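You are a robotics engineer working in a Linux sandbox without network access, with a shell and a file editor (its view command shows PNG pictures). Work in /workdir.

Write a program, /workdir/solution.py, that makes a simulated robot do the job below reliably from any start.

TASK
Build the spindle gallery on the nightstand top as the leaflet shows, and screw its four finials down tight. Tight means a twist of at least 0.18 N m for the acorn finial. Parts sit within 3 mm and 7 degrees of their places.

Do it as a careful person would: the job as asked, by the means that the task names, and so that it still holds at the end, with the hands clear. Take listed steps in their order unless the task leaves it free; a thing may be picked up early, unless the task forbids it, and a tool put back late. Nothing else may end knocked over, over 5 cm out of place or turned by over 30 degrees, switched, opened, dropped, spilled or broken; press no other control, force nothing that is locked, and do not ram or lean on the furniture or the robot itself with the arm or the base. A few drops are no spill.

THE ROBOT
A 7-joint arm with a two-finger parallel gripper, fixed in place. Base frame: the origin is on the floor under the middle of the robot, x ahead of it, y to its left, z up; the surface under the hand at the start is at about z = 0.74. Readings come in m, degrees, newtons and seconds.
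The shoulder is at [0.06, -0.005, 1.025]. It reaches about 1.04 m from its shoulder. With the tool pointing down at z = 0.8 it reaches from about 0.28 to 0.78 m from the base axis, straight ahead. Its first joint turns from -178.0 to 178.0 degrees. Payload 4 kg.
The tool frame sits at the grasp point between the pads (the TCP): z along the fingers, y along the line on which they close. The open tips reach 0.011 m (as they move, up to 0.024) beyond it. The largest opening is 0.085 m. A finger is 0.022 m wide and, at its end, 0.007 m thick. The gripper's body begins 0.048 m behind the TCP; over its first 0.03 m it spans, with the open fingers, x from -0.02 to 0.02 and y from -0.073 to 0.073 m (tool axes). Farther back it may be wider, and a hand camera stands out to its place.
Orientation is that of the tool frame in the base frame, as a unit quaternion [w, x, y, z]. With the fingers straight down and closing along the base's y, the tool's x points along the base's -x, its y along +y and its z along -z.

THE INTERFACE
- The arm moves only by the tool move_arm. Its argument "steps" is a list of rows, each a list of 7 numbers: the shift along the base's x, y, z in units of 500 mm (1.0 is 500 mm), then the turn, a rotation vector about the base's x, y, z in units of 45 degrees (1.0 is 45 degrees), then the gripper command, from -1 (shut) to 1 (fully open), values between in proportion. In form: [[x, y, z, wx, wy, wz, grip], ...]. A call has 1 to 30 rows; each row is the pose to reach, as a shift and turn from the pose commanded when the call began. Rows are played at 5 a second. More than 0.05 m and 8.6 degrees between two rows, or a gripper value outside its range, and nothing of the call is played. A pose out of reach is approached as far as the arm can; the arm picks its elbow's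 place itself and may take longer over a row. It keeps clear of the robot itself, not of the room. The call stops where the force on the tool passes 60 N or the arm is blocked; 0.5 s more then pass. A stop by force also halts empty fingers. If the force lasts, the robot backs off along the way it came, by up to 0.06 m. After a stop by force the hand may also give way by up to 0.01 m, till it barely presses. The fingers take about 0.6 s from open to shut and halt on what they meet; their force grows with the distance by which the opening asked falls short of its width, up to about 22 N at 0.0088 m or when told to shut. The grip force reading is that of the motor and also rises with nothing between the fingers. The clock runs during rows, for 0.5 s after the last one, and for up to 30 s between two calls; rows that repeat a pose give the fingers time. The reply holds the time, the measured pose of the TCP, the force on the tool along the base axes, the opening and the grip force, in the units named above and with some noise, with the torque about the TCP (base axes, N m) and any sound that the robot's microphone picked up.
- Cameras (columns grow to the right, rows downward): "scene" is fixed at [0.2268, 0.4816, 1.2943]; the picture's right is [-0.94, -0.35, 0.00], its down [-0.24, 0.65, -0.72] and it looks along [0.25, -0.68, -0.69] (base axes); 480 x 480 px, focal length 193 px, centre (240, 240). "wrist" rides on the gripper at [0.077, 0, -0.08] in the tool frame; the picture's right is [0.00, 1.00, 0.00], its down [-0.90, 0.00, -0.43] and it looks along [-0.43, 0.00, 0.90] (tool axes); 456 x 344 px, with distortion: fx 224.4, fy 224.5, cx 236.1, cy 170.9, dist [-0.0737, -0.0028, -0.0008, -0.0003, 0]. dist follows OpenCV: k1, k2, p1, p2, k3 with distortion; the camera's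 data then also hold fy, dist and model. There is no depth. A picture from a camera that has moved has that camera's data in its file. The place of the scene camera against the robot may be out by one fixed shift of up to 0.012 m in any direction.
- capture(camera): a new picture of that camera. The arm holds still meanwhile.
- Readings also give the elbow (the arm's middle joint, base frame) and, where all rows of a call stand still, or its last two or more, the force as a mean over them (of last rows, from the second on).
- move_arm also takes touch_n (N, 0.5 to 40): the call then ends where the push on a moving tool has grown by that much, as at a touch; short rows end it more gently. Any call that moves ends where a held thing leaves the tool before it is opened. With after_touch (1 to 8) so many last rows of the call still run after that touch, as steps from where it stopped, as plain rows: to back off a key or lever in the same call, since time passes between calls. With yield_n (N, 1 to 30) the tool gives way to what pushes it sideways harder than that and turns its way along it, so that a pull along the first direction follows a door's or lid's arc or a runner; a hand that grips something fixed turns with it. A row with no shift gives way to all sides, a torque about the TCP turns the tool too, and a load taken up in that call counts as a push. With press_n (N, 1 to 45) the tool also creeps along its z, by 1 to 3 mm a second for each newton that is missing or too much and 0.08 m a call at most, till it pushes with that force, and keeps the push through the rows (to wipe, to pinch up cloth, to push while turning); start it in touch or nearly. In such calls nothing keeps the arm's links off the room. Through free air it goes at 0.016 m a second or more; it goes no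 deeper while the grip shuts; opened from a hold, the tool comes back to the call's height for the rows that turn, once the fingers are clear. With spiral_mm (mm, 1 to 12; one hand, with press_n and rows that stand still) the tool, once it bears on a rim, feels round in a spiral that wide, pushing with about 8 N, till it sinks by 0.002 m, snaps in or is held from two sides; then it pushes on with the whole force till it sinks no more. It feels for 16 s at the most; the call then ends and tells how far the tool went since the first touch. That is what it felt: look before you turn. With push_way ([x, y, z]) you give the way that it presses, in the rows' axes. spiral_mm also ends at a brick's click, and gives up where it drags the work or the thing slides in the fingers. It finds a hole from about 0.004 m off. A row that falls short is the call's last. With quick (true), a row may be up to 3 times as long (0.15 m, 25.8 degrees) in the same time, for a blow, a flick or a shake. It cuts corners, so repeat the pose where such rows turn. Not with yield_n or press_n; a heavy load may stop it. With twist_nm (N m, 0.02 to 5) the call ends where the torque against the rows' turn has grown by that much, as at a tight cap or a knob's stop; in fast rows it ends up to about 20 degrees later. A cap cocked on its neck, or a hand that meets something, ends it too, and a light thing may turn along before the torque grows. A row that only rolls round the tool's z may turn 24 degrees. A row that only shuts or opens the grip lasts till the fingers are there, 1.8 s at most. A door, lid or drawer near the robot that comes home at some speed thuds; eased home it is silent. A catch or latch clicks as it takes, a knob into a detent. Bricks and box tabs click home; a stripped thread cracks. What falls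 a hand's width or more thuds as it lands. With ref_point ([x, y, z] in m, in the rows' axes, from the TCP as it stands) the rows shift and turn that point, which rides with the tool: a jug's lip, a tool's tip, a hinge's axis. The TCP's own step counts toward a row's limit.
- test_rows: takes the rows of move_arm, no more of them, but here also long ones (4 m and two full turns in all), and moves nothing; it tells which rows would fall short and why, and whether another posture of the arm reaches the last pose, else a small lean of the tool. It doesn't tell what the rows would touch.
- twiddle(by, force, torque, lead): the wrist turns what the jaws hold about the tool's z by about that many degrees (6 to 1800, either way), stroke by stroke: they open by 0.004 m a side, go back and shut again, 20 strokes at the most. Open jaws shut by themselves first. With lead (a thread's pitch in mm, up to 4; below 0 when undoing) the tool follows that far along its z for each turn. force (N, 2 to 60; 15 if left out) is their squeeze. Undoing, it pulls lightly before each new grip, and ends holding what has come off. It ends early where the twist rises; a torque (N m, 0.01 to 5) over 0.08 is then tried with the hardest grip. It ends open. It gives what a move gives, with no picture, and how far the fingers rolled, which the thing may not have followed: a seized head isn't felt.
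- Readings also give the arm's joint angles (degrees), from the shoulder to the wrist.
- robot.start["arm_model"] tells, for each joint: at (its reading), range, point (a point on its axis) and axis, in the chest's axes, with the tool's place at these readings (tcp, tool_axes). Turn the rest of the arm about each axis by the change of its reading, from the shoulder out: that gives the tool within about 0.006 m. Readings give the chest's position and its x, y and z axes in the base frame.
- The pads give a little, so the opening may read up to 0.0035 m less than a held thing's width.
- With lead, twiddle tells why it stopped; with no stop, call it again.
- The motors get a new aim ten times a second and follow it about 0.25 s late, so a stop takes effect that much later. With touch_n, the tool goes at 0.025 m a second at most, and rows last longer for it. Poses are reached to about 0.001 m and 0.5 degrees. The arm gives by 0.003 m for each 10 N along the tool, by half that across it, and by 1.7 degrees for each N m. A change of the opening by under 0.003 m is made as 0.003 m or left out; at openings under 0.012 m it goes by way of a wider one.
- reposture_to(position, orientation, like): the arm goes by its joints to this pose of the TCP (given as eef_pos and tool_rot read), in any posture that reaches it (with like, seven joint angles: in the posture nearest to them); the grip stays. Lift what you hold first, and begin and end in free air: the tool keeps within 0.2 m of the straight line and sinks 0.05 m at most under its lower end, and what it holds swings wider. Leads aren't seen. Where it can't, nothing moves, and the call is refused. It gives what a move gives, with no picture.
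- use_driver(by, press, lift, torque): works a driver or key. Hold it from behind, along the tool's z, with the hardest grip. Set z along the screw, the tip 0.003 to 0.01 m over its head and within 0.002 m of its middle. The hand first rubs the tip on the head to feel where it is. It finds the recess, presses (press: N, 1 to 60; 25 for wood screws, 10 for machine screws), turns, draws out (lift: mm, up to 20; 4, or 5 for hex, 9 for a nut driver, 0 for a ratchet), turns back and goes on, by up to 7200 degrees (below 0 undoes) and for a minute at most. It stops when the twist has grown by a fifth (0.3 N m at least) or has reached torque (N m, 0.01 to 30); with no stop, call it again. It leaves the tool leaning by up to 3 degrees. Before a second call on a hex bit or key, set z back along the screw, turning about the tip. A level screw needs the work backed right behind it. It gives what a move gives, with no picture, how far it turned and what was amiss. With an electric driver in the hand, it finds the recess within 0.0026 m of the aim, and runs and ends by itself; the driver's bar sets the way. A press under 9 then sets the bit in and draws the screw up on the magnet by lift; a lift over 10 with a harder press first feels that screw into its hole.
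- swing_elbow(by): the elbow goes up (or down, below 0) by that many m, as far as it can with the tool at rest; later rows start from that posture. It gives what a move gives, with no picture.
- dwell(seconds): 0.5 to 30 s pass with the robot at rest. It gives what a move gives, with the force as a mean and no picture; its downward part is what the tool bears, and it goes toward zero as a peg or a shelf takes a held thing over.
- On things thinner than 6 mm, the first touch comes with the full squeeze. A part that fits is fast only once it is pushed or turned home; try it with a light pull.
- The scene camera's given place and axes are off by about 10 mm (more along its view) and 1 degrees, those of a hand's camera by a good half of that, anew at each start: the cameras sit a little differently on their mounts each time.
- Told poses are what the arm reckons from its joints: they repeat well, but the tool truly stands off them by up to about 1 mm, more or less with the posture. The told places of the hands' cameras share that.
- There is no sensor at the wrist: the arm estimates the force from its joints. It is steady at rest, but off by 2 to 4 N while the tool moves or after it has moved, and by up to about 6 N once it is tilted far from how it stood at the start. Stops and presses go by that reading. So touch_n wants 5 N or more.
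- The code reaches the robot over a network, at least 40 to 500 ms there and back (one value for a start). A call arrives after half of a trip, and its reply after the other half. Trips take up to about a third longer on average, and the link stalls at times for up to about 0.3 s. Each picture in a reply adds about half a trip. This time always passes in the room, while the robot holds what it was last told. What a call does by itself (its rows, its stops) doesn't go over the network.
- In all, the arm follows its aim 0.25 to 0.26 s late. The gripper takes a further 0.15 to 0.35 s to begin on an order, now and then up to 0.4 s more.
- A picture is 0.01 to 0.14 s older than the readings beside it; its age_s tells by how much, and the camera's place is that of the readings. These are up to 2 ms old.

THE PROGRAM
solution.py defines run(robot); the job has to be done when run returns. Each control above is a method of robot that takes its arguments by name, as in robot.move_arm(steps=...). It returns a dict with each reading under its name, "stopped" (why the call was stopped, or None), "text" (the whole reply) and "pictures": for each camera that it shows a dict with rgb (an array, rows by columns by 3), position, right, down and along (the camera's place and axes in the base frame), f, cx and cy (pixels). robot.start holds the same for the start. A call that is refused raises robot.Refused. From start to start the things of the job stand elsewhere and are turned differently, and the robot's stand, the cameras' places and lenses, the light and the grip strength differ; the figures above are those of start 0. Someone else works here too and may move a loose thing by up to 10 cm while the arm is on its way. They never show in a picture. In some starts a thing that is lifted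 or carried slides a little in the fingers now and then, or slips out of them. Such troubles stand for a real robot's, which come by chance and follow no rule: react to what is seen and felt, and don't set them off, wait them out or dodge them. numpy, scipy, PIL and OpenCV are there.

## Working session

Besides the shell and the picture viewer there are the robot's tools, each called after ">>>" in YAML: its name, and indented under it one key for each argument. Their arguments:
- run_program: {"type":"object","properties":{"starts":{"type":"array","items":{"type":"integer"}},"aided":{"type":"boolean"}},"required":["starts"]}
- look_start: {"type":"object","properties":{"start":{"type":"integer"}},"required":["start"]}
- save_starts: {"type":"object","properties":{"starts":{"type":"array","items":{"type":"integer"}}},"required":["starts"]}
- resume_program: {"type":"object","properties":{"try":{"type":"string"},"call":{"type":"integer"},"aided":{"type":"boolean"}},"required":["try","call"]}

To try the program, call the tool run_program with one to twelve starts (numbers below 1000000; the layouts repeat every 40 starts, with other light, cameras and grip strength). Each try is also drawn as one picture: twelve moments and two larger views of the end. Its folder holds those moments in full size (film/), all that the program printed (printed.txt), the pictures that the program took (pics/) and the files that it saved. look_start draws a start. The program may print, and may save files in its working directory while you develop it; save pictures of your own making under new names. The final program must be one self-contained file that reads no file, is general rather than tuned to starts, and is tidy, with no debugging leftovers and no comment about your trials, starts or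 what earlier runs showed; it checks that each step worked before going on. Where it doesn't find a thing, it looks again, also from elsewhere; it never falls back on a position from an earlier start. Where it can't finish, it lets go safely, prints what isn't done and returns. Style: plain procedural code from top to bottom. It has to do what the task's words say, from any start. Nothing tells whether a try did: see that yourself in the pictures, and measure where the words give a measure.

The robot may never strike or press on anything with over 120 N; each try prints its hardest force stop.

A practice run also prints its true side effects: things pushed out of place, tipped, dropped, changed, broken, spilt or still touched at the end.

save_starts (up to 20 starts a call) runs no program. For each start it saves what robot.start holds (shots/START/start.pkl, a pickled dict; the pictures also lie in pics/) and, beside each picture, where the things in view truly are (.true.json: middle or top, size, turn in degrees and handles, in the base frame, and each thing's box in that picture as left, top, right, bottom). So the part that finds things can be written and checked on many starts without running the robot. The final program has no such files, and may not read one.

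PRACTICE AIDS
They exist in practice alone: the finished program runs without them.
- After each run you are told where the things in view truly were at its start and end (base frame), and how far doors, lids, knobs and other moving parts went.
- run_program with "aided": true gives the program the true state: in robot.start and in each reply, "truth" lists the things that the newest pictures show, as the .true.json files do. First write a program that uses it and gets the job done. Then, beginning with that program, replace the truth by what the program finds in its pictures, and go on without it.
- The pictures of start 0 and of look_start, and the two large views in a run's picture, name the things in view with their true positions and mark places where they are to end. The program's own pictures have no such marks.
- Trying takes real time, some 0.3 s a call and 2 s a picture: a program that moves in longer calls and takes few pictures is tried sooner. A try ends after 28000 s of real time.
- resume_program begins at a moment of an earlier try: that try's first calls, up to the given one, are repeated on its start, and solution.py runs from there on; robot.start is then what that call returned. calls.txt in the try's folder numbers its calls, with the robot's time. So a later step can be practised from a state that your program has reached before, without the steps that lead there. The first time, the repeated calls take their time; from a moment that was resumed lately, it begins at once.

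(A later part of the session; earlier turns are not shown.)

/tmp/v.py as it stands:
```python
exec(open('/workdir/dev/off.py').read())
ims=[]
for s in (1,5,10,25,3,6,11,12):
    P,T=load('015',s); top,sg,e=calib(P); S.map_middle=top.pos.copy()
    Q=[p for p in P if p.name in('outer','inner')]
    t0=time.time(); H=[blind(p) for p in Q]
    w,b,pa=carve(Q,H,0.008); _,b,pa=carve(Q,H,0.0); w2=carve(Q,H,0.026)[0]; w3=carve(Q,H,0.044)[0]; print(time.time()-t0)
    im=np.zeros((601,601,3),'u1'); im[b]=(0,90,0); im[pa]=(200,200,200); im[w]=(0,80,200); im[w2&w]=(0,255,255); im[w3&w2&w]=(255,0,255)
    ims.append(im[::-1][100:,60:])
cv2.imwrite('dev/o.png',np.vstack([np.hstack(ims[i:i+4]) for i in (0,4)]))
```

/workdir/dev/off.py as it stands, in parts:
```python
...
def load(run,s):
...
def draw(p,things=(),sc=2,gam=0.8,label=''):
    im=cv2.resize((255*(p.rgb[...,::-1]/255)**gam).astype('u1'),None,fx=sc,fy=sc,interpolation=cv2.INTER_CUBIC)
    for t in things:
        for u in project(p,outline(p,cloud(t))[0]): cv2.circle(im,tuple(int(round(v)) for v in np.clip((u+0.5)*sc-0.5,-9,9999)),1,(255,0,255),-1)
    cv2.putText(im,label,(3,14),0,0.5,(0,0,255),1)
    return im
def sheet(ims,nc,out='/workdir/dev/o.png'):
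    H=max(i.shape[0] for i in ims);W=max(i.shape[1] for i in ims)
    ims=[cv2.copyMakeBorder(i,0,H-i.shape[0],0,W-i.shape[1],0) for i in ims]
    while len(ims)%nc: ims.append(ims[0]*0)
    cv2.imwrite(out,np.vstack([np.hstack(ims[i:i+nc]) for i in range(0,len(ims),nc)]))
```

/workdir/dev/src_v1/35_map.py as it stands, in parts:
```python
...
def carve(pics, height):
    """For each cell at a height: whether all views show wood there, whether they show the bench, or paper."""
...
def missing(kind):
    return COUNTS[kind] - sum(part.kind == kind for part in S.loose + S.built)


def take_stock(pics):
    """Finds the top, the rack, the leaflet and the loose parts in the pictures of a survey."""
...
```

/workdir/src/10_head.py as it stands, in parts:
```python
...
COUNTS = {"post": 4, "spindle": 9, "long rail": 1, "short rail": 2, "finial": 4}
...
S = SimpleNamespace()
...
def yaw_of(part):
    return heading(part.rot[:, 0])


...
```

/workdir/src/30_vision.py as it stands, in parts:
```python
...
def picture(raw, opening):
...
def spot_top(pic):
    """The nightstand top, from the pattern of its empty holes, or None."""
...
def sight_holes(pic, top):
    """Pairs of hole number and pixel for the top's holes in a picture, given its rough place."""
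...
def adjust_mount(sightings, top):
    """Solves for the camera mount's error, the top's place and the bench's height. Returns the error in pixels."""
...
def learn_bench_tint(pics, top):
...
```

```bash
cd /workdir && cat src/40_steps*; cat dev/wrap.py dev/build.py dev/drop.py dev/off.py
```

```text
# ---------------------------------------------------------------- finding everything

def find_top():
    """Finds the nightstand top, and measures the camera's mount on its holes."""
    for turn in (20, 55, -15, 90, -50, 38, 3, 73, -85, 125, 20, 55):
        S.mount = np.zeros(6)
        travel(*pose_of([0.5, turn, S.bench + 0.33, 0, 30, 0]))
        top = spot_top(look())
        sightings = []
        for yaw, pitch in ((0, 25), (-75, 0), (-150, 0), (0, 0), (75, 0), (150, 0), (40, 15)) if top else ():
            p, rot = view_pose(at(top, (0, 0), TOP_FACE), 0.26 if pitch else 0.24, azimuth(top.pos) + yaw, pitch, 10)
            if reachable(p, rot):
                travel(p, rot, max(p[2], S.bench + 0.185))
                pic = look()
                seen = sight_holes(pic, top)
                if seen:
                    sightings.append((pic, seen))
                    error = adjust_mount(sightings, top)
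        if len(sightings) >= 4 and error < 0.5:
            log("mount", S.mount * 1000, error, S.bench)
            learn_bench_tint([pic for pic, _ in sightings], top)
            S.top, S.home, S.map_middle = top, top.pos, top.pos
            return
    raise Trouble("the nightstand top was not found")


def survey():
    """Looks the bench over; where parts are missing, again from other places."""
    S.width = S.width if S.held else FULL_OPEN
    for shift, outer, inner in ((0, 0.52, 0.36), (12, 0.58, 0.41), (-12, 0.46, 0.32)):
        middle = azimuth(S.top.pos) + shift
        keys = [[outer, middle + turn, S.bench + 0.33, 0, 32, 0] for turn in range(50, -76, -25)]
        keys += [[inner, middle + turn, S.bench + 0.31, 0, 12, 0] for turn in range(-70, 36, 35)]
        pics = []
        for key in keys:
            travel(*pose_of(key), key[2])
            pics.append(look())
        take_stock(pics)
        log("survey", {kind: missing(kind) for kind in COUNTS})
        if S.leaflet and not any(missing(kind) for kind in COUNTS):
            return


def sight(part, pics, span=10, most=0.001):
    """Corrects a thing's place from pictures if it shows well there. Returns whether it did."""
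    pos, rot, pic = part.pos, part.rot, pics[-1]
    quality, doubt = fit(part, pics, span)
    if part.kind in ("top", "rack") and quality > 0.6:
        holes = at(part, HOLES if part is S.top else RACK_HOLES, TOP_FACE)
        holes = holes[(sample(hidden(pic, part), project(pic, holes[None]), 1.0)[0] == 0) & (flat(holes - pic.tool_pos) < 0.11)]
        shifts = [found - hole for hole in holes for found in [dot(pic, hole, 0.004)] if found is not None]
        if shifts:
            part.pos, doubt = part.pos + np.median(shifts, axis=0), 0.0
    log("sight", part.kind, quality, doubt * 1000, (part.pos - pos)[:2] * 1000, wrap(yaw_of(part) - heading(rot[:, 0])))
    if quality < 0.6 or doubt > most:
        part.pos, part.rot = pos, rot
        return False
    return True


def notch_side(rail):
    """Whether a short rail's notch is at its own +x end (1) or at the other (-1), seen from beside it."""
    evidence = 0.0
    for distance, pitch, above in ((0.23, -12, -4.5), (0.2, 40, 25.5), (0.28, -6, -4.5), (0.26, 30, 28), (0.26, -22, -4.5)):
        for yaw in (yaw_of(rail) + 90, yaw_of(rail) - 90):
            p, rot = view_pose(rail.pos, distance, yaw, pitch, above)
            if abs(evidence) < 0.12 and reachable(p, rot) and room(p, rot, FULL_OPEN, obstacles()) > 0.02:
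                S.width = FULL_OPEN
                travel(p, rot)
                pic = look()
                if not sight(rail, [pic], 6, 0.002):
                    continue
                side = 0.011 * np.sign((camera(pic)[0] - rail.pos) @ rail.rot[:, 1])
                spots = [[at(rail, (end * x, side), z) for x in (0.067, 0.072, 0.077) for z in (0.002, 0.004)] for end in (1, -1)]
                pixels = project(pic, np.array(spots))
                red = tints(pic, pixels)[0].mean(axis=1)
                log("notch", distance, pitch, red, sample(hidden(pic, rail), pixels, 1.0).max())
                if not sample(hidden(pic, rail), pixels, 1.0).any():
                    evidence += red[1] - red[0]
    if abs(evidence) < 0.05:
        raise Trouble("a short rail's notch is not to be seen")
    return np.sign(evidence)


# ---------------------------------------------------------------- handling

def hover(p, rot, low, high):
    """The highest pose within reach between these heights over p."""
    return next((p + up * UP for up in np.arange(high, low, -0.005) if reachable(p + up * UP, rot)), p + low * UP), rot


def sink(z, step=0.001, **options):
    """Moves straight up or down to a height. Returns whether it got there."""
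    return glide(np.r_[S.aim[:2], z], step=step, **options)


def take(part, held, way):
    """Looks at a part from just above, grips it and lifts it."""
    S.width = way.width
    travel(*hover(*tool_for(held, part, way.spin, way.roll), 0.04, 0.075))
    if not sight(S.rack if part.hole else part, [look()]):
        raise Trouble(f"a {part.kind} is not where it was")
    for other in S.loose:
        other.pos = racked(other.hole).pos if other.hole else other.pos
    p, rot = tool_for(held, part, way.spin, way.roll)
    settle(p + 0.035 * UP, rot)
    if not glide(p, rot, 0.004, touch_n=7):
        log("blocked", (S.pos - p) * 1000, S.reply["stopped"], S.reply["wrist_force"], vars(way))
        sink(S.aim[2] + 0.04, 0.01)
        raise Trouble(f"something is in the way at a {part.kind}")
    settle(p, rot)
    set_opening(0.0)
    S.loose = [other for other in S.loose if other is not part]
    log("gripped", part.kind, way.free, way.spin, way.roll, way.width, S.reply["opening"], (S.pos - p) * 1000, S.reply["clock"])
    if abs(S.reply["opening"] - WIDTHS[part.kind] + 0.0005) > 0.003:
        let_go(way.width)
        raise Trouble(f"the grip missed a {part.kind}")
    S.held = held
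    held.pos = held.pos + (p - S.pos) @ S.rot * [1, 0, 1]
    check_held(look())
    sink(S.aim[2] + 0.012, 0.004)
    glide(*hover(p, rot, 0.04, 0.075))


def check_held(pic):
    """Corrects where the held part sits in the fingers, from its hole."""
    part = carried(S.held, pic.tool_pos, pic.tool_rot)
    if part.kind in ("post", "long rail", "short rail"):
        toward = np.sign(S.held.rot[0, 0])
        hole = {"post": at(part, (0, 0), 0.05), "long rail": at(part, (toward * 0.135, 0), 0.008),
                "short rail": at(part, (toward * 0.072, 0), 0.016)}[part.kind]
        found = dot(pic, hole, 0.0033, 0.004, part.rot)
        log("in hand", None if found is None else (found - hole) @ pic.tool_rot * 1000, S.held.pos * 1000)
        if found is not None:
            S.held.pos = S.held.pos + (found - hole) @ pic.tool_rot * [1, part.kind == "post", 1]


def let_go(width):
    S.held = None
    set_opening(width)
    glide(*hover(S.aim, S.aim_rot, 0.02, 0.05), step=0.008)


def put_down(place):
    """Sets the held part down on the bench."""
    way = best_way(S.held, place, 0.02, obstacles())
    p, rot = tool_for(S.held, place, way.spin)
    travel(p + 0.02 * UP, rot)
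    sink(p[2] - 0.004, touch_n=5)
    let_go(way.width)
    place.rot = place.rot @ spun(way.spin)
    S.loose.append(place)


def set_aside(part, goal):
    """Moves a part to a clear place on the bench from which it can be taken to its goal."""
    S.loose = [other for other in S.loose if other is not part]
    for _, place in zip(range(30), free_places(part)):
        grip = choose_grip(place, goal, STEEPEST[part.kind]) and choose_grip(part, place, 70)
        if grip:
            take(part, *grip)
            return put_down(place)
    raise Trouble(f"a {part.kind} cannot be gripped")


def goal_of(step):
    kind, xy, yaw, height = step
    return thing(kind, at(S.top, xy), yaw_of(S.top) + yaw, height)


def fetch(step):
    """Picks up a part for a step."""
    kind = step[0]
    for _ in range(3):
        parts = sorted((part for part in S.loose if part.kind == kind), key=lambda part: radius(part.pos))
        if not parts:
            raise Trouble(f"no {kind} is to be found")
        for part in parts:
            if kind == "short rail" and notch_side(part) < 0:
                part.rot = spun(180) @ part.rot
            grip = choose_grip(part, goal_of(step), STEEPEST[kind])
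            if grip:
                return take(part, *grip)
        set_aside(parts[0], goal_of(step))
    raise Trouble(f"no grip suits a {kind}")


# ---------------------------------------------------------------- building

PROBES = [(0.0, 0.0)] + [tuple(size * unit(a)[:2]) for size, count in ((0.0012, 6), (0.0023, 10)) for a in np.arange(count) * 360 / count]


def line_up(step):
    """Brings the held part over the top and measures the top from there. Returns the way down to the part's place."""
    kind, xy, entry = step[0], step[1], ENTRIES[step[0]]
    outward = yaw_of(S.top) + heading(np.sign(xy)) if xy in RODS else None
    way = best_way(S.held, goal_of(step), entry + 0.012, obstacles(), facing=outward)
    if way is None:
        raise Trouble(f"a {kind}'s place is out of reach")
    over, rot = hover(*tool_for(S.held, goal_of(step), way.spin), entry + 0.012, entry + 0.03)
    eye = (over + rot @ CAMERA_PLACE - S.top.pos) @ S.top.rot
    inset = {"long rail": (0.003, 0.04), "short rail": (0.04, 0.003)}.get(kind, (0.002, 0.002))
    corner = at(S.top, np.sign(eye[:2]) * (np.array(BOXES["top"][:2]) / 2 - inset))
    views = [over, np.r_[(corner - rot @ CAMERA_PLACE)[:2], max(over[2], S.bench + 0.15)]]
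    pics = []
    for view in views if kind == "spindle" else views[::-1]:
        if view is over or reachable(view, rot) and room(view, rot, S.reply["opening"], obstacles(), S.held) > 0.01:
            travel(view, rot)
            pics.append(look())
            if sight(S.top, pics, most=0.0006):
                check_held(pics[-1])
                glide(np.r_[over[:2], S.aim[2]], rot)
                return way
    raise Trouble("the nightstand top is not where it was")


def feel_in(kind, p, rot):
    """Feels for the rod or the hole round p until the held part goes on.

    The part may have slid down in the fingers, so where the way in is short, a touch well beside it tells the rim's height.
    """
    rim, drop = p[2] + ENTRIES[kind], 0.003 if kind == "finial" else 0.004
    for probe in [(0.0, 0.0), (0.0, 0.0065)] * (ENTRIES[kind] < 0.02) + PROBES:
        settle(np.r_[p[:2] + rot[:2, :2] @ probe, S.aim[2]], rot)
        sink(rim - (0.0095 if ENTRIES[kind] < 0.02 else 0.006), touch_n=6)
        log("probe", np.array(probe) * 1000, (S.pos - p - ENTRIES[kind] * UP) * 1000, S.reply["stopped"], S.reply["wrist_force"])
        if S.pos[2] < rim - drop:
            return
        rim = max(rim, S.pos[2])
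        sink(max(rim + 0.003, S.pos[2] + 0.009), 0.005)
    raise Trouble(f"a {kind} does not go on")


def press_home(kind, p):
    """Slides the held part down its rods to the seat at p; where a rail catches, works it on with small shifts."""
    sink(p[2] + 0.008, 0.003, touch_n=8)
    middle = S.aim
    for shift in PROBES[:7:2] if kind in BOXES else PROBES[:1]:
        glide(np.r_[middle[:2] + 0.6 * np.array(shift), S.aim[2]])
        sink(p[2] - 0.007, touch_n=14 if kind in BOXES else 7)
        log("seated", (S.pos - p) * 1000, S.reply["stopped"], S.reply["wrist_force"])
        if S.pos[2] < p[2] + 0.0018:
            return
        sink(S.aim[2] + 0.002)


def too_high(step):
    """Presses on the part of a step with the fingertips. Returns how far it stands above its seat; below zero if it is not there."""
    goal = goal_of(step)
    S.width = 0.012 if goal.kind == "post" else 0.0
    excesses = []
    for x in {"long rail": (-0.1, 0.1), "short rail": (-0.04, 0.04)}.get(goal.kind, (0.0,)):
        point = at(goal, (x, 0.0), cloud(goal)[:, 2].max() - goal.pos[2])
        for pitch in range(0, 41, 5):
            rot = orientation(azimuth(point), pitch)
            p = point - rot @ [-0.008 * (pitch > 0), 0.0, finger_reach(S.width) - 0.0012]
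            if reachable(p + 0.04 * UP, rot):
                break
        travel(p + 0.04 * UP, rot, p[2] + 0.04)
        sink(p[2] + 0.008, 0.004, touch_n=8) and sink(p[2] - 0.008, touch_n=10 if goal.kind in BOXES else 6)
        excesses.append(S.pos[2] - p[2])
        log("height", excesses[-1] * 1000, S.reply["stopped"], S.reply["wrist_force"])
        sink(S.aim[2] + 0.02, 0.01)
    return max(excesses, key=abs)


def screw_down(seat):
    """Turns the finial on its rod until the twist has twice in a row risen to tight."""
    S.held, risen = None, False
    for _ in range(7):
        note(S.robot.twiddle(by=900, force=15, torque=0.25, lead=1.0))
        S.aim, S.aim_rot, S.width = S.pos, S.rot, S.reply["opening"]
        log("twiddle", (S.pos - seat) * 1000, S.reply["stopped"], S.reply["joint angles"][6], S.reply["fingers rolled"], S.reply["strokes"])
        before, risen = risen, "torque" in (S.reply["stopped"] or "")
        if before and risen and S.reply["fingers rolled"] < 120:
            return
        if S.reply["stopped"]:
            settle(seat, S.aim_rot)
    raise Trouble("a finial does not come tight")


def draw_near():
    """Pulls the top closer by a rod's tip until the upright hand reaches all four."""
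    for _ in range(6):
        tips = at(S.top, RODS, ROD_TIP)
        limit = math.sqrt(S.reach ** 2 - (tips[0, 2] + 0.045 + S.hand - S.shoulder[2]) ** 2)
        if radius(tips).max() < limit:
            return
        points = obstacles(S.top)
        others = np.vstack([cloud(part) if part.kind in PROFILES else skin(part) for part in [S.rack, S.leaflet, *S.loose]])
        others = others[flat(others - S.top.pos) < 0.26] * [1, 1, 0]
        outline_box = np.array([((-0.155, -0.092, -1.0), (0.155, 0.092, 1.0))])
        least = min(gap((others - S.top.pos) @ S.top.rot, outline_box), 0.006) - 0.0005
        pulls = []
        for tip in tips[radius(tips) < limit]:
            arm = (tip - S.top.pos) * [1, 1, 0]
            for pull in (size * unit(way) for size in (0.008, 0.016, 0.024, 0.032) for way in range(0, 360, 15)):
                turn = np.cross(arm, pull)[2] / (0.096 ** 2 + arm @ arm)
                moved = thing("top", S.top.pos + pull - turn * np.cross(UP, arm), yaw_of(S.top) + math.degrees(turn))
                if flat(moved.pos - S.home) < 0.04 and gap((others - moved.pos) @ moved.rot, outline_box) > least:
                    excess = max(radius(at(moved, RODS)).max(), limit - 0.005)
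                    pulls.append((excess + 0.15 * flat(moved.pos - S.home) + 0.02 * abs(turn), tip, pull, moved))
        if not pulls:
            break
        _, tip, pull, moved = min(pulls, key=lambda choice: choice[0])
        log("pull", radius(tips), limit, pull * 1000)
        yaw = min((heading(pull) + 90, heading(pull) - 90), key=lambda a: abs(wrap(a - azimuth(tip))))
        p, rot = tip + 0.018 * UP, orientation(yaw)
        S.width = 0.022
        travel(*hover(p, rot, 0.02, 0.05))
        if glide(p, rot, 0.003, touch_n=6):
            set_opening(0.0)
            glide(p + pull, rot, 0.002, touch_n=25)
            log("pulled", (S.pos - p) * 1000, S.reply["stopped"], S.reply["wrist_force"], S.reply["opening"])
            S.top.pos, S.top.rot = moved.pos, moved.rot
        let_go(0.022)
        survey()
    raise Trouble("the far rods stay out of reach")


def build(step):
    kind, xy, yaw, height = step
    if kind == "finial":
        draw_near()
    fetch(step)
    way = line_up(step)
    p, rot = tool_for(S.held, goal_of(step), way.spin)
    feel_in(kind, p, rot)
    if kind == "finial":
        screw_down(np.r_[S.aim[:2], p[2]])
        way.width = S.width
    elif kind != "spindle":
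        press_home(kind, p)
    let_go(way.width)
    S.built.append(thing(kind, xy, yaw, height - S.bench))
    if abs(too_high(step)) > 0.0025:
        log("TROUBLE height")


def run(robot):
    wake(robot)
    try:
        find_top()
        survey()
        for step in STEPS[len(S.built):]:
            log("STEP", step, S.reply["clock"])
            for attempt in range(3):
                try:
                    build(step)
                    break
                except Trouble as trouble:
                    log("TROUBLE", trouble)
                    if S.held or attempt == 2:
                        raise
                    survey()
    except Trouble as trouble:
        print("Stopped:", trouble)
    travel(*pose_of([0.4, azimuth(S.pos), S.bench + 0.33, 0, 0, 0]))


import pickle, time, traceback
np.set_printoptions(precision=2, suppress=True, linewidth=220)
_LINES, _PICS, _N = [], [], [0]
def _fmt(a):
    if isinstance(a, (float, np.floating)): return '%.3g' % a if abs(a) < 100 else '%.1f' % a
    if isinstance(a, (list, tuple)): return '(' + ' '.join(_fmt(b) for b in a) + ')'
    return str(a).split('; the commanded')[0].replace('the force on the tool changed by as much as was asked','TOUCH')
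def log(*a):
    _LINES.append('[c%d p%d] ' % (_N[0], len(_PICS) - 1) + ' '.join(_fmt(b) for b in a))
class _Robot:
    def __init__(self, robot): self.r = robot; self.start = robot.start; self.Refused = robot.Refused
    def __getattr__(self, name):
        def call(**k):
            r = getattr(self.r, name)(**k); _N[0] += 1
            if name == 'capture':
                raw = dict(r['pictures'][k['camera']]); ok, raw['png'] = cv2.imencode('.png', raw.pop('rgb'))
                import copy
                _PICS.append(dict(raw=raw, truth=r.get('truth'), opening=S.reply['opening'], call=_N[0], state=copy.deepcopy({n: v for n, v in vars(S).items() if n not in ('robot', 'reply', 'surface')}), surface=getattr(S, 'surface', None)))
            elif r.get('stopped') and 'touch_n' not in k and name != 'twiddle': log('STOP', r['stopped'])
            extra = [l for l in r.get('text', '').split('\n') if 'sound' in l or 'hear' in l or 'thud' in l or 'crack' in l or 'click' in l]
            if extra: log('SOUND', extra)
            return r
        return call
def resume_state(run, index):
    global find_top, survey
    first = survey
    def find_top():
        global survey
        e = pickle.load(open('/workdir/runs/%s/pics.pkl' % run, 'rb'))[index]
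        keep = {n: getattr(S, n) for n in ('pos', 'rot', 'aim', 'aim_rot')}
        vars(S).update(e['state']); vars(S).update(keep); S.surface = e['surface']; S.bias = np.zeros(3)
        if 'after_resume' in globals(): after_resume()
        look()
        def survey():
            global survey
            survey = first
_run = run
def run(robot):
    t0 = time.process_time()
    try:
        _run(_Robot(robot))
    except Exception:
        log(traceback.format_exc()); print(traceback.format_exc()[-600:])
    log('END', S.reply['clock'], 'cpu', time.process_time() - t0)
    open('log.txt', 'w').write('\n'.join(_LINES) + '\n')
    pickle.dump(_PICS, open('pics.pkl', 'wb'))
    print(len(S.built), 'built;', sum('TROUBLE' in l for l in _LINES), 'troubles;', _LINES[-1])
import sys,glob,re
src=''.join(open(f).read() for f in sorted(glob.glob('/workdir/src/[1-4]*.py')))
if len(sys.argv)>1 and sys.argv[1]=='final':
    src=''.join(l for l in src.splitlines(True) if not re.match(r'\s*log\(',l))
else:
    src+=open('/workdir/dev/wrap.py').read()
    for f in sys.argv[1:]: src+=open(f).read()
compile(src,'solution.py','exec')
open('/workdir/solution.py','w').write(src); print(len(src.splitlines()),'lines')

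def run(robot):
    import random
    robot=_Robot(robot); wake(robot); find_top(); survey()
    rng=random.Random(int(S.top.pos[0]*1e5))
    for step in (STEPS[0],STEPS[1],STEPS[4],STEPS[5]):
        build(step)
    truth=[]
    for step in (STEPS[2],STEPS[6],STEPS[9],STEPS[12],STEPS[13+rng.randrange(3)],STEPS[16],STEPS[19]):
        try:
            kind=step[0]; part=min((p for p in S.loose if p.kind==kind),key=lambda p:radius(p.pos))
            take(part,*choose_grip(part,goal_of(step),45))
            way=best_way(S.held,goal_of(step),0.03,obstacles())
            poses=route(*hover(*tool_for(S.held,goal_of(step),way.spin),ENTRIES[kind]+0.012,ENTRIES[kind]+0.03),S.bench+0.185,1.0)[:30]
            k=rng.randrange(0,len(poses)); poses=poses[:k+4]
            rows=[[*((p-S.aim)/0.5),*(Rotation.from_matrix(rot@S.aim_rot.T).as_rotvec(degrees=True)/45),-1 if i<k else -0.2] for i,(p,rot) in enumerate(poses)]
            S.held=None; S.width=0.034
            note(S.robot.move_arm(steps=np.array(rows).tolist())); S.aim,S.aim_rot=S.pos,S.rot
            log('DROP',kind,k,len(poses),poses[k][0]*1000,S.pos*1000)
        except Exception as e: log('fail',repr(e))
    S.width=FULL_OPEN
    keys=[[0.52,azimuth(S.top.pos)+t,S.bench+0.33,0,32,0] for t in range(50,-76,-25)]+[[0.36,azimuth(S.top.pos)+t,S.bench+0.31,0,12,0] for t in range(-70,36,35)]
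    log('SURVEY')
    for key in keys:
        travel(*pose_of(key),key[2]); look()
    log('CLOSE')
    for c in (at(S.top,(0.07,0)),at(S.top,(-0.07,0)),S.rack.pos):
        for yaw in (-90,0,90):
            p,rot=view_pose(c,0.25,azimuth(c)+yaw,10,10)
            if reachable(p,rot): travel(p,rot); look()
    open('log.txt', 'w').write('\n'.join(_LINES) + '\n')
    pickle.dump(_PICS, open('pics.pkl', 'wb'))
import pickle,glob,sys,time
for f in sorted(glob.glob('/workdir/src/[1-4]*.py')): exec(compile(open(f).read(),f,'exec'))
np.set_printoptions(precision=2,suppress=True,linewidth=220)
def load(run,s):
    L=pickle.load(open(f'/workdir/runs/{run}_start{s}/log.pkl','rb'))
    P=[]
    for l in L:
        if 'dist' in l[1]:
            p=picture(l[1],l[2]['opening']); p.name=l[0]; p.truth=l[3]; P.append(p)
    T={(t['name'],tuple(t['centre'])):t for l in L for t in l[3] or []}
    S.top=S.rack=S.leaflet=S.held=None; S.loose,S.built=[],[]; S.upper,S.fore,S.hand,S.reach=0.4208,0.3145,0.3095,0.7273; S.mount=np.zeros(6); S.bench=0.74; S.shoulder=np.array([0.06,0,1.025])
    return P,list(T.values())
def calib(P):
    top=next(t for t in (spot_top(p) for p in P if p.name=='outer') if t is not None)
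    sg=[]
    for p in P:
        if p.name=='cal':
            seen=sight_holes(p,top)
            if seen: sg.append((p,seen)); e=adjust_mount(sg,top)
    learn_bench_tint([p for p,_ in sg],top)
    return top,sg,e
def log(*a): pass
_C={}
def pics_of(run):
    if run not in _C: _C[run]=pickle.load(open(glob.glob(f'/workdir/runs/{run}/pics.pkl')[0],'rb'))
    return _C[run]
def get(run,i,state=None):
    import copy
    L=pics_of(run); e=L[i]; raw=dict(e['raw']); raw['rgb']=cv2.imdecode(raw['png'],1)
    vars(S).update(copy.deepcopy(L[i if state is None else state]['state'])); p=picture(raw,e['opening']); p.truth=e['truth']; return p
def draw(p,things=(),sc=2,gam=0.8,label=''):
    im=cv2.resize((255*(p.rgb[...,::-1]/255)**gam).astype('u1'),None,fx=sc,fy=sc,interpolation=cv2.INTER_CUBIC)
    for t in things:
        for u in project(p,outline(p,cloud(t))[0]): cv2.circle(im,tuple(int(round(v)) for v in np.clip((u+0.5)*sc-0.5,-9,9999)),1,(255,0,255),-1)
    cv2.putText(im,label,(3,14),0,0.5,(0,0,255),1)
    return im
def sheet(ims,nc,out='/workdir/dev/o.png'):
    H=max(i.shape[0] for i in ims);W=max(i.shape[1] for i in ims)
    ims=[cv2.copyMakeBorder(i,0,H-i.shape[0],0,W-i.shape[1],0) for i in ims]
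    while len(ims)%nc: ims.append(ims[0]*0)
    cv2.imwrite(out,np.vstack([np.hstack(ims[i:i+nc]) for i in range(0,len(ims),nc)]))
```

```bash
cd /workdir && for s in 9 14 13; do echo == $s; ls runs/021_start$s runs/021_start$s/pics | head -30; cat runs/021_start$s/printed.txt | tail -20; tail -8 runs/021_start$s/calls.txt | cut -c1-300; done; cat dev/v.py dev/z.py dev/s.sh
```

```text
== 9
runs/021_start9:
calls.txt
film
film.png
pics
printed.txt
solution.py

runs/021_start9/pics:
000_scene.json
000_scene.png
000_wrist.json
000_wrist.png
004_wrist.json
004_wrist.png
006_wrist.json
006_wrist.png
009_wrist.json
009_wrist.png
011_wrist.json
011_wrist.png
015_wrist.json
015_wrist.png
018_wrist.json
018_wrist.png
020_wrist.json
020_wrist.png
023_wrist.json
023_wrist.png
026_wrist.json
Traceback (most recent call last):
  File "solution.py", line 1238, in run
    build(step)
    ~~~~~^^^^^^
  File "solution.py", line 1149, in build
    fetch(step)
    ~~~~~^^^^^^
  File "solution.py", line 1001, in fetch
    raise Trouble(f"no {kind} is to be found")
<run_path>.Trouble: no post is to be found
71 131.3 s move_arm
72 131.4 s capture
73 133.7 s move_arm
74 133.8 s capture
75 136.2 s move_arm
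76 136.3 s capture
77 138.6 s move_arm
78 138.7 s capture
== 14
runs/021_start14:
calls.txt
film
film.png
pics
printed.txt
solution.py

runs/021_start14/pics:
000_scene.json
000_scene.png
000_wrist.json
000_wrist.png
004_wrist.json
004_wrist.png
006_wrist.json
006_wrist.png
009_wrist.json
009_wrist.png
011_wrist.json
011_wrist.png
015_wrist.json
015_wrist.png
018_wrist.json
018_wrist.png
020_wrist.json
020_wrist.png
023_wrist.json
023_wrist.png
Traceback (most recent call last):
  File "solution.py", line 1235, in run
    robot=_Robot(robot); wake(robot); find_top(); survey()
                                                  ~~~~~~^^
  File "solution.py", line 860, in survey
    travel(*pose_of(key), key[2])
    ~~~~~~^^^^^^^^^^^^^^^^^^^^^^^
  File "solution.py", line 304, in travel
    raise Trouble("the arm was stopped on its way")
<run_path>.Trouble: the arm was stopped on its way
17 35.3 s move_arm
18 35.4 s capture
19 39.5 s move_arm
20 40.3 s move_arm
21 41.1 s move_arm
22 41.9 s move_arm
23 42.7 s move_arm
24 43.5 s move_arm
== 13
runs/021_start13:
calls.txt
film
film.png
pics
printed.txt
solution.py

runs/021_start13/pics:
000_scene.json
000_scene.png
000_wrist.json
000_wrist.png
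004_wrist.json
004_wrist.png
006_wrist.json
006_wrist.png
009_wrist.json
009_wrist.png
011_wrist.json
011_wrist.png
015_wrist.json
015_wrist.png
018_wrist.json
018_wrist.png
020_wrist.json
020_wrist.png
023_wrist.json
023_wrist.png
026_wrist.json
  File "<frozen runpy>", line 203, in _run_module_as_main
  File "<frozen runpy>", line 88, in _run_code
  File "solution.py", line 1238, in run
    build(step)
    ~~~~~^^^^^^
  File "solution.py", line 1157, in build
    press_home(kind, p)
    ~~~~~~~~~~^^^^^^^^^
  File "solution.py", line 1060, in press_home
    sink(p[2] + 0.008, 0.003, touch_n=8)
    ~~~~^^^^^^^^^^^^^^^^^^^^^^^^^^^^^^^^
  File "solution.py", line 918, in sink
    return glide(np.r_[S.aim[:2], z], step=step, **options)
  File "solution.py", line 238, in glide
    return play([(S.aim + (p - S.aim) * (i + 1) / count, between(S.aim_rot, rot, (i + 1) / count)) for i in range(count)], **options)
  File "solution.py", line 222, in play
    raise Trouble(f"a {kind} slipped out of the fingers")
<run_path>.Trouble: a post slipped out of the fingers
47 91.9 s move_arm
48 96.6 s move_arm
49 96.8 s capture
50 98.3 s move_arm
51 99.2 s move_arm
52 105.9 s move_arm
53 107.8 s move_arm
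54 110.4 s move_arm
exec(open('/workdir/dev/off.py').read())
# v.py scale ncols run:i,j ...
ims=[]
for a in sys.argv[3:]:
    run,idx=a.split(':')
    for i in idx.split(','):
        p=get(run,int(i)); ims.append(draw(p,(),float(sys.argv[1]),0.7,f'{run}:{i}'))
sheet(ims,int(sys.argv[2]))
exec(open('/workdir/dev/off.py').read())
# z.py scale ncols x0,y0,x1,y1 run:i,j ...   (crop; held part's outline drawn when scale is negative)
ims=[]; sc=float(sys.argv[1]); x0,y0,x1,y1=map(int,sys.argv[3].split(','))
for a in sys.argv[4:]:
    run,idx=a.split(':')
    for i in idx.split(','):
        p=get(run,int(i)); k=abs(sc)
        im=draw(p,[carried(S.held,p.tool_pos,p.tool_rot)] if sc<0 and S.held else (),k,0.7)[int(y0*k):int(y1*k),int(x0*k):int(x1*k)].copy()
        cv2.putText(im,f'{run[-7:]}:{i}',(3,14),0,0.45,(0,0,255),1); ims.append(im)
sheet(ims,int(sys.argv[2]))
#!/bin/bash
# s.sh run pattern : grep in all logs of a run
for d in /workdir/runs/$1_start*; do echo "== ${d##*_}"; grep -E "$2" $d/log.txt | sed -E 's/stopped in row [0-9]+: //; s/the twist at the wrist rose to the torque asked for/TWIST/' | cut -c1-${3:-150}; done
```

```bash
cd /workdir && python3 - <<'E'
import cv2,glob,numpy as np,json
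fs=sorted(glob.glob('runs/021_start9/pics/*_wrist.png'))
print(len(fs))
ims=[cv2.resize(cv2.imread(f),None,fx=0.8,fy=0.8) for f in fs[1:17]]
for im,f in zip(ims,fs[1:17]): cv2.putText(im,f[-13:-10],(3,14),0,0.5,(0,0,255),1)
cv2.imwrite('dev/o.png',np.vstack([np.hstack(ims[i:i+4]) for i in range(0,16,4)]))
E
cat runs/021_start14/calls.txt | head -30; cat runs/021_start9/pics/004_wrist.json | head -50 | tr -d '\n ' | cut -c1-700
```

```text
39
1 4.3 s move_arm
2 6.3 s move_arm
3 6.4 s capture
4 8.7 s move_arm
5 8.8 s capture
6 12.6 s move_arm
7 12.7 s capture
8 16.5 s move_arm
9 16.6 s capture
10 21.2 s move_arm
11 23.0 s move_arm
12 23.1 s capture
13 26.7 s move_arm
14 26.8 s capture
15 30.5 s move_arm
16 30.5 s capture
17 35.3 s move_arm
18 35.4 s capture
19 39.5 s move_arm
20 40.3 s move_arm
21 41.1 s move_arm
22 41.9 s move_arm
23 42.7 s move_arm
24 43.5 s move_arm
{"position":[0.5539,0.1785,1.1785],"right":[0.3398,-0.9405,0.0008],"down":[-0.9372,-0.3387,-0.0837],"along":[0.079,0.0277,-0.9965],"f":224.4,"cx":236.1,"cy":170.9,"fy":224.5,"dist":[-0.0737,-0.0028,-0.0008,-0.0003,0],"model":"radial","age_s":0.049}
```

View /workdir/dev/o.png

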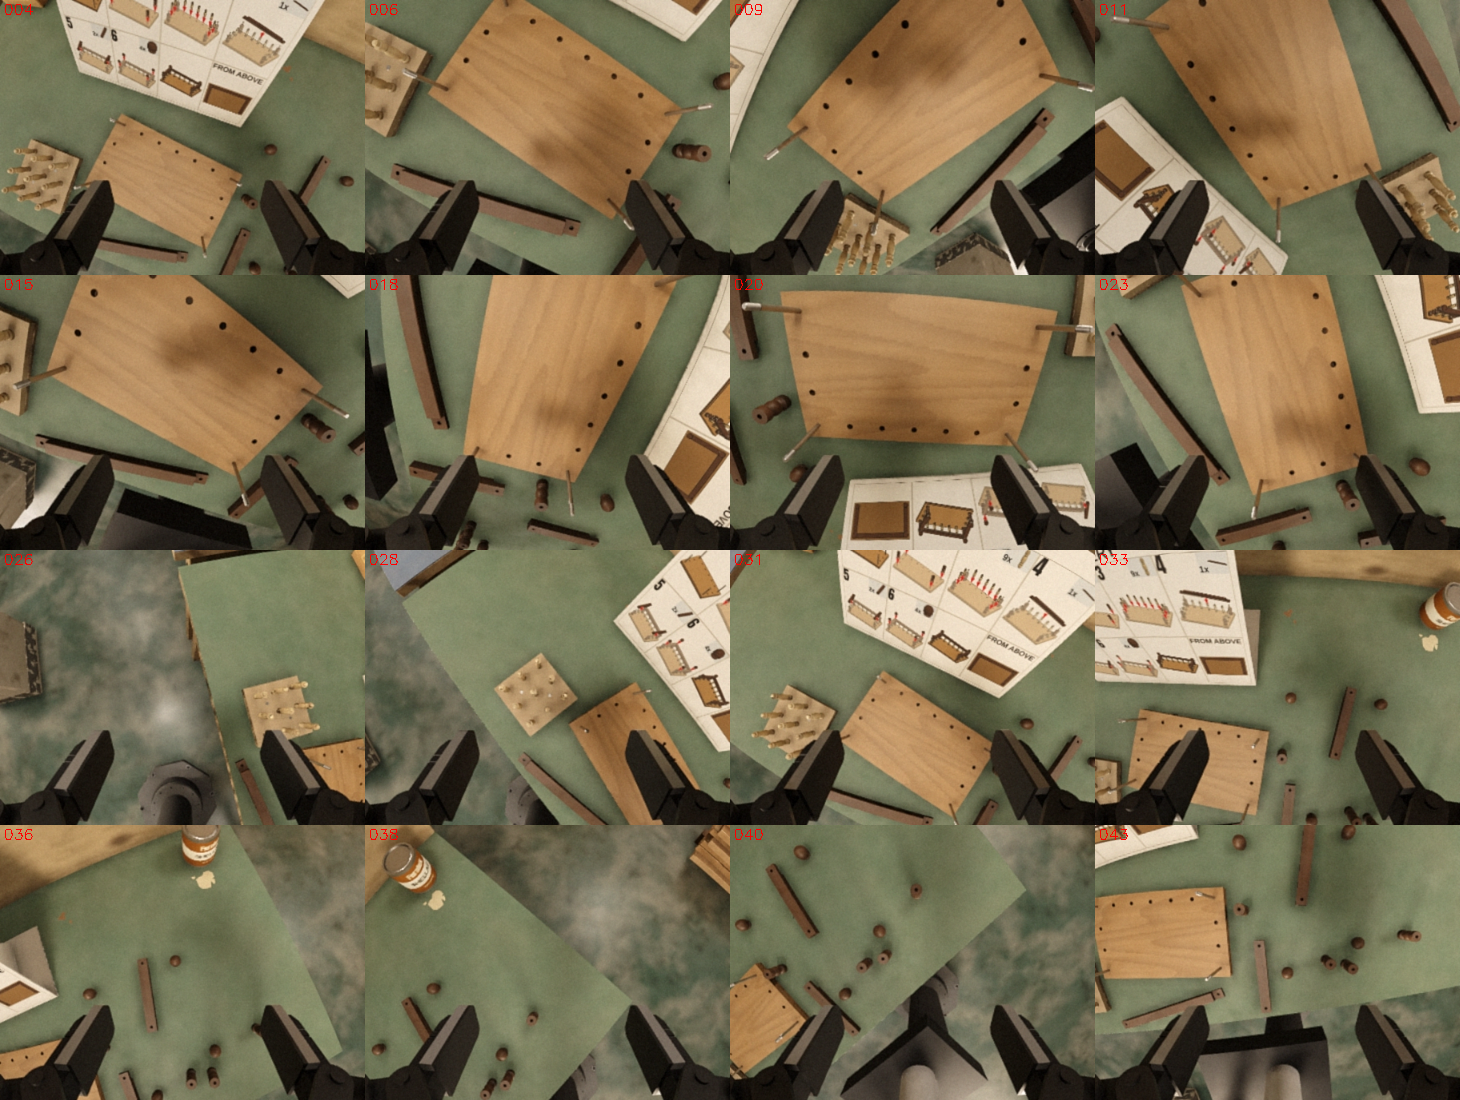

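```bash
cd /workdir && cat > dev/t12.py <<'E'
exec(open('/workdir/dev/off.py').read())
import json
def log(*a): print(*a)
run=sys.argv[1]
P=[]
for f in sorted(glob.glob(f'runs/{run}/pics/*_wrist.png'))[1:]:
    raw=json.load(open(f[:-3]+'json')); raw={k:np.array(v) if isinstance(v,list) else v for k,v in raw.items()}
    raw['rgb']=cv2.imread(f)[...,::-1]; P.append(picture(raw,0.085))
S.top=S.rack=S.leaflet=S.held=None; S.loose,S.built=[],[]; S.upper,S.fore,S.hand,S.reach=0.4208,0.3145,0.3095,0.7273; S.mount=np.zeros(6); S.bench=0.74; S.shoulder=np.array([0.06,0,1.025])
top=spot_top(P[0]); sg=[]
for p in P[1:8]:
    seen=sight_holes(p,top)
    if seen: sg.append((p,seen)); e=adjust_mount(sg,top)
print(e,S.mount,S.bench); learn_bench_tint([p for p,_ in sg],top); print(S.bench_tint)
S.top, S.home, S.map_middle = top, top.pos, top.pos
pics=P[8:18]
take_stock(pics)
print({k:missing(k) for k in COUNTS})
wood,bench,paper=carve(pics,0.008)
cv2.imwrite('dev/o.png',np.hstack([np.dstack([S.surface*120,bench*120,wood*255]).astype('u1')[::-1]]))
E
python3 dev/t12.py 021_start9
```

```text
0.16725310090161827 [-0.   -0.    0.02  0.    0.02 -0.03] 0.739935394193792
[-0.04 -0.3 ]
leaflet 0.45116267
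short rail (np.float64(0.6058091286307054), 0.0006910358627432652)
{'post': 4, 'spindle': 0, 'long rail': 1, 'short rail': 1, 'finial': 4}
```

View /workdir/dev/o.png

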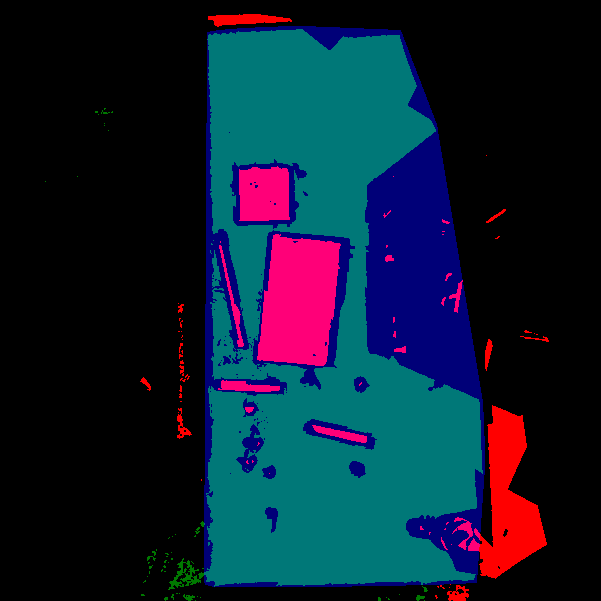

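```bash
cd /workdir && cat >> dev/t12.py <<'E'
ims=[]
for p in pics[3:8]+P[1:2]:
    t=p.tint-S.bench_tint
    ims.append(np.hstack([p.rgb[...,::-1].astype('u1'),cv2.applyColorMap(np.clip(128+t[...,0]*250,0,255).astype('u1'),cv2.COLORMAP_JET),cv2.applyColorMap(np.clip(128+t[...,1]*250,0,255).astype('u1'),cv2.COLORMAP_JET)]))
sheet([ims[1],ims[3],ims[5]],1)
p=pics[4]
E
python3 dev/t12.py 021_start9
```

```text
0.16725310090161827 [-0.   -0.    0.02  0.    0.02 -0.03] 0.739935394193792
[-0.04 -0.3 ]
leaflet 0.45116267
short rail (np.float64(0.6058091286307054), 0.0006910358627432652)
{'post': 4, 'spindle': 0, 'long rail': 1, 'short rail': 1, 'finial': 4}
```

View /workdir/dev/o.png

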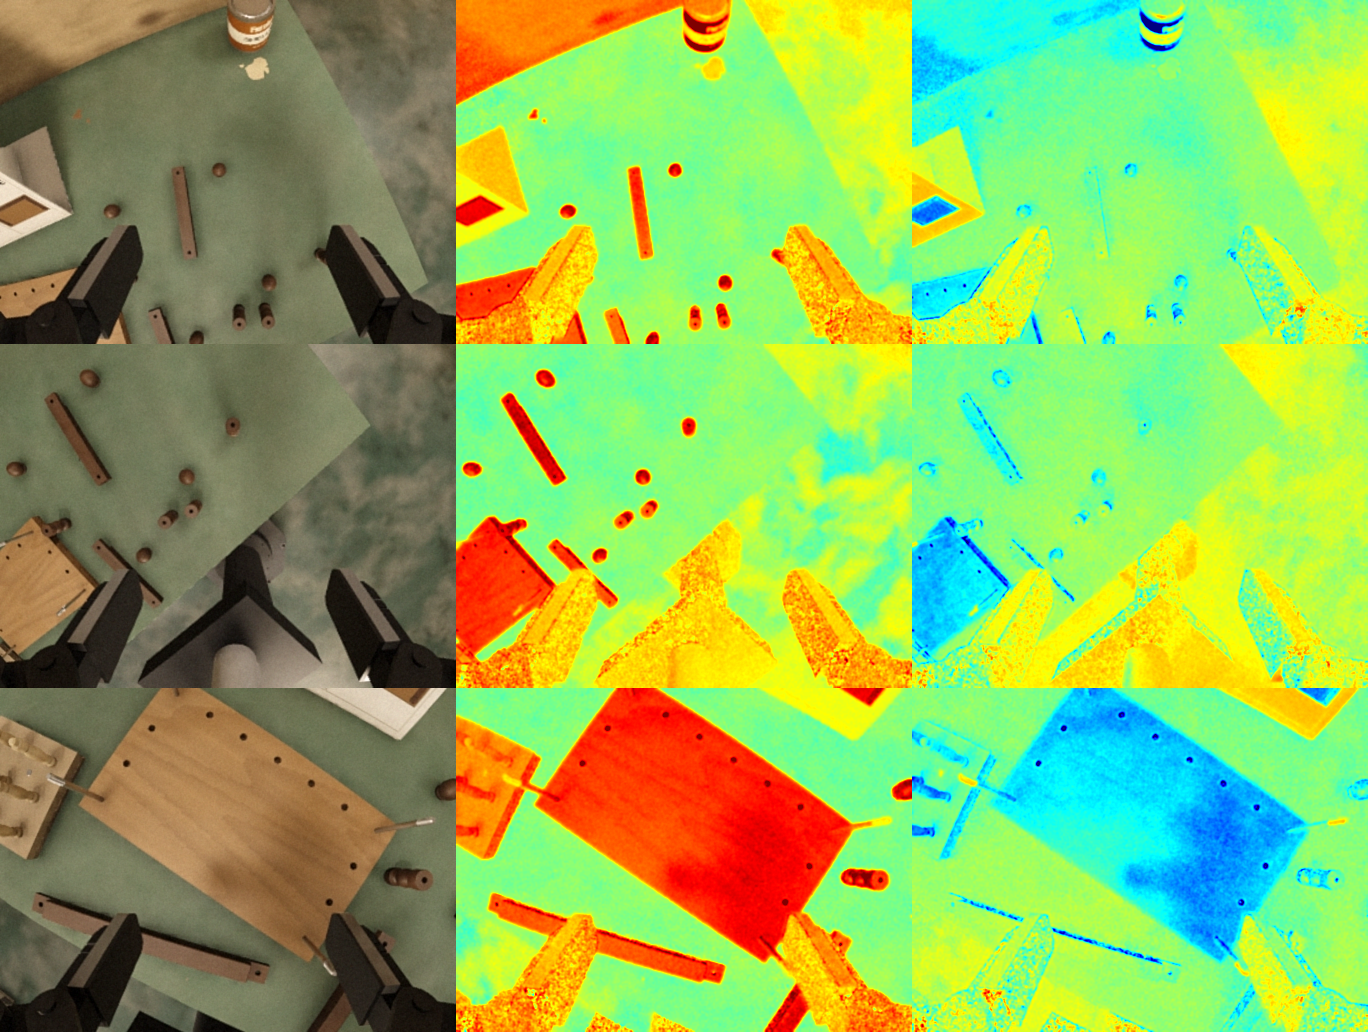

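```bash
cd /workdir && ls shots | tr '\n' ' '; ls shots/9/pics 2>/dev/null; python3 - <<'E'
import json,glob
for f in glob.glob('shots/9/pics/*scene.true.json'):
    for t in json.load(open(f))[:30] if isinstance(json.load(open(f)),list) else [json.load(open(f))]: print(str(t)[:200])
E
cat runs/021_start9/calls.txt | head -48 | tr '\n' ';'
```

```text
0 1 10 11 12 13 14 15 16 17 18 19 2 20 21 22 23 24 25 26 27 28 29 3 30 31 32 33 34 35 36 37 38 39 4 5 6 7 8 9 000_scene.json
000_scene.png
000_scene.true.json
000_wrist.json
000_wrist.png
000_wrist.true.json
{'time_s': 0.0, 'things': [{'name': 'nightstand top', 'centre': [0.479, 0.21, 0.787], 'size': [0.31, 0.184, 0.094], 'yaw': -97.0, 'tilt': 0, 'foot_top_z': [0.74, 0.834], 'box': [176, 215, 234, 270]}, 
1 4.2 s move_arm;2 7.3 s move_arm;3 7.4 s capture;4 9.9 s move_arm;5 10.0 s capture;6 13.9 s move_arm;7 14.0 s capture;8 17.7 s move_arm;9 17.8 s capture;10 22.5 s move_arm;11 24.3 s move_arm;12 24.4 s capture;13 28.0 s move_arm;14 28.1 s capture;15 31.8 s move_arm;16 31.9 s capture;17 36.6 s move_arm;18 36.7 s capture;19 41.7 s move_arm;20 41.8 s capture;21 44.5 s move_arm;22 44.6 s capture;23 47.2 s move_arm;24 47.3 s capture;25 49.9 s move_arm;26 50.0 s capture;27 52.7 s move_arm;28 52.8 s capture;29 55.4 s move_arm;30 55.5 s capture;31 57.5 s move_arm;32 57.6 s capture;33 60.0 s move_arm;34 60.1 s capture;35 62.6 s move_arm;36 62.7 s capture;37 65.3 s move_arm;38 65.4 s capture;39 79.4 s move_arm;40 79.4 s capture;41 82.3 s move_arm;42 82.4 s capture;43 85.2 s move_arm;44 85.3 s capture;45 88.2 s move_arm;46 88.3 s capture;47 91.1 s move_arm;48 91.2 s capture;
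```

```bash
cd /workdir && sed -i '/^ims=\[\]/,$d' dev/t12.py && cat >> dev/t12.py <<'E'
np.set_printoptions(precision=4)
print(S.mount,top.pos,yaw_of(top),[len(s) for _,s in sg])
ims=[draw(p,[S.top,S.rack]+[q for q in S.loose if not q.hole],1,0.8,str(i)) for i,p in enumerate(pics)]
sheet(ims[1:],3)
E
python3 dev/t12.py 021_start9
```

```text
0.16725310090161827 [-0.   -0.    0.02  0.    0.02 -0.03] 0.739935394193792
[-0.04 -0.3 ]
leaflet 0.45116267
short rail (np.float64(0.6058091286307054), 0.0006910358627432652)
{'post': 4, 'spindle': 0, 'long rail': 1, 'short rail': 1, 'finial': 4}
[-0.0012 -0.      0.0157  0.0039  0.0227 -0.0296] [0.4775 0.2105 0.7399] -95.11563922165067 [7, 7, 7, 8, 7, 9, 8]
```

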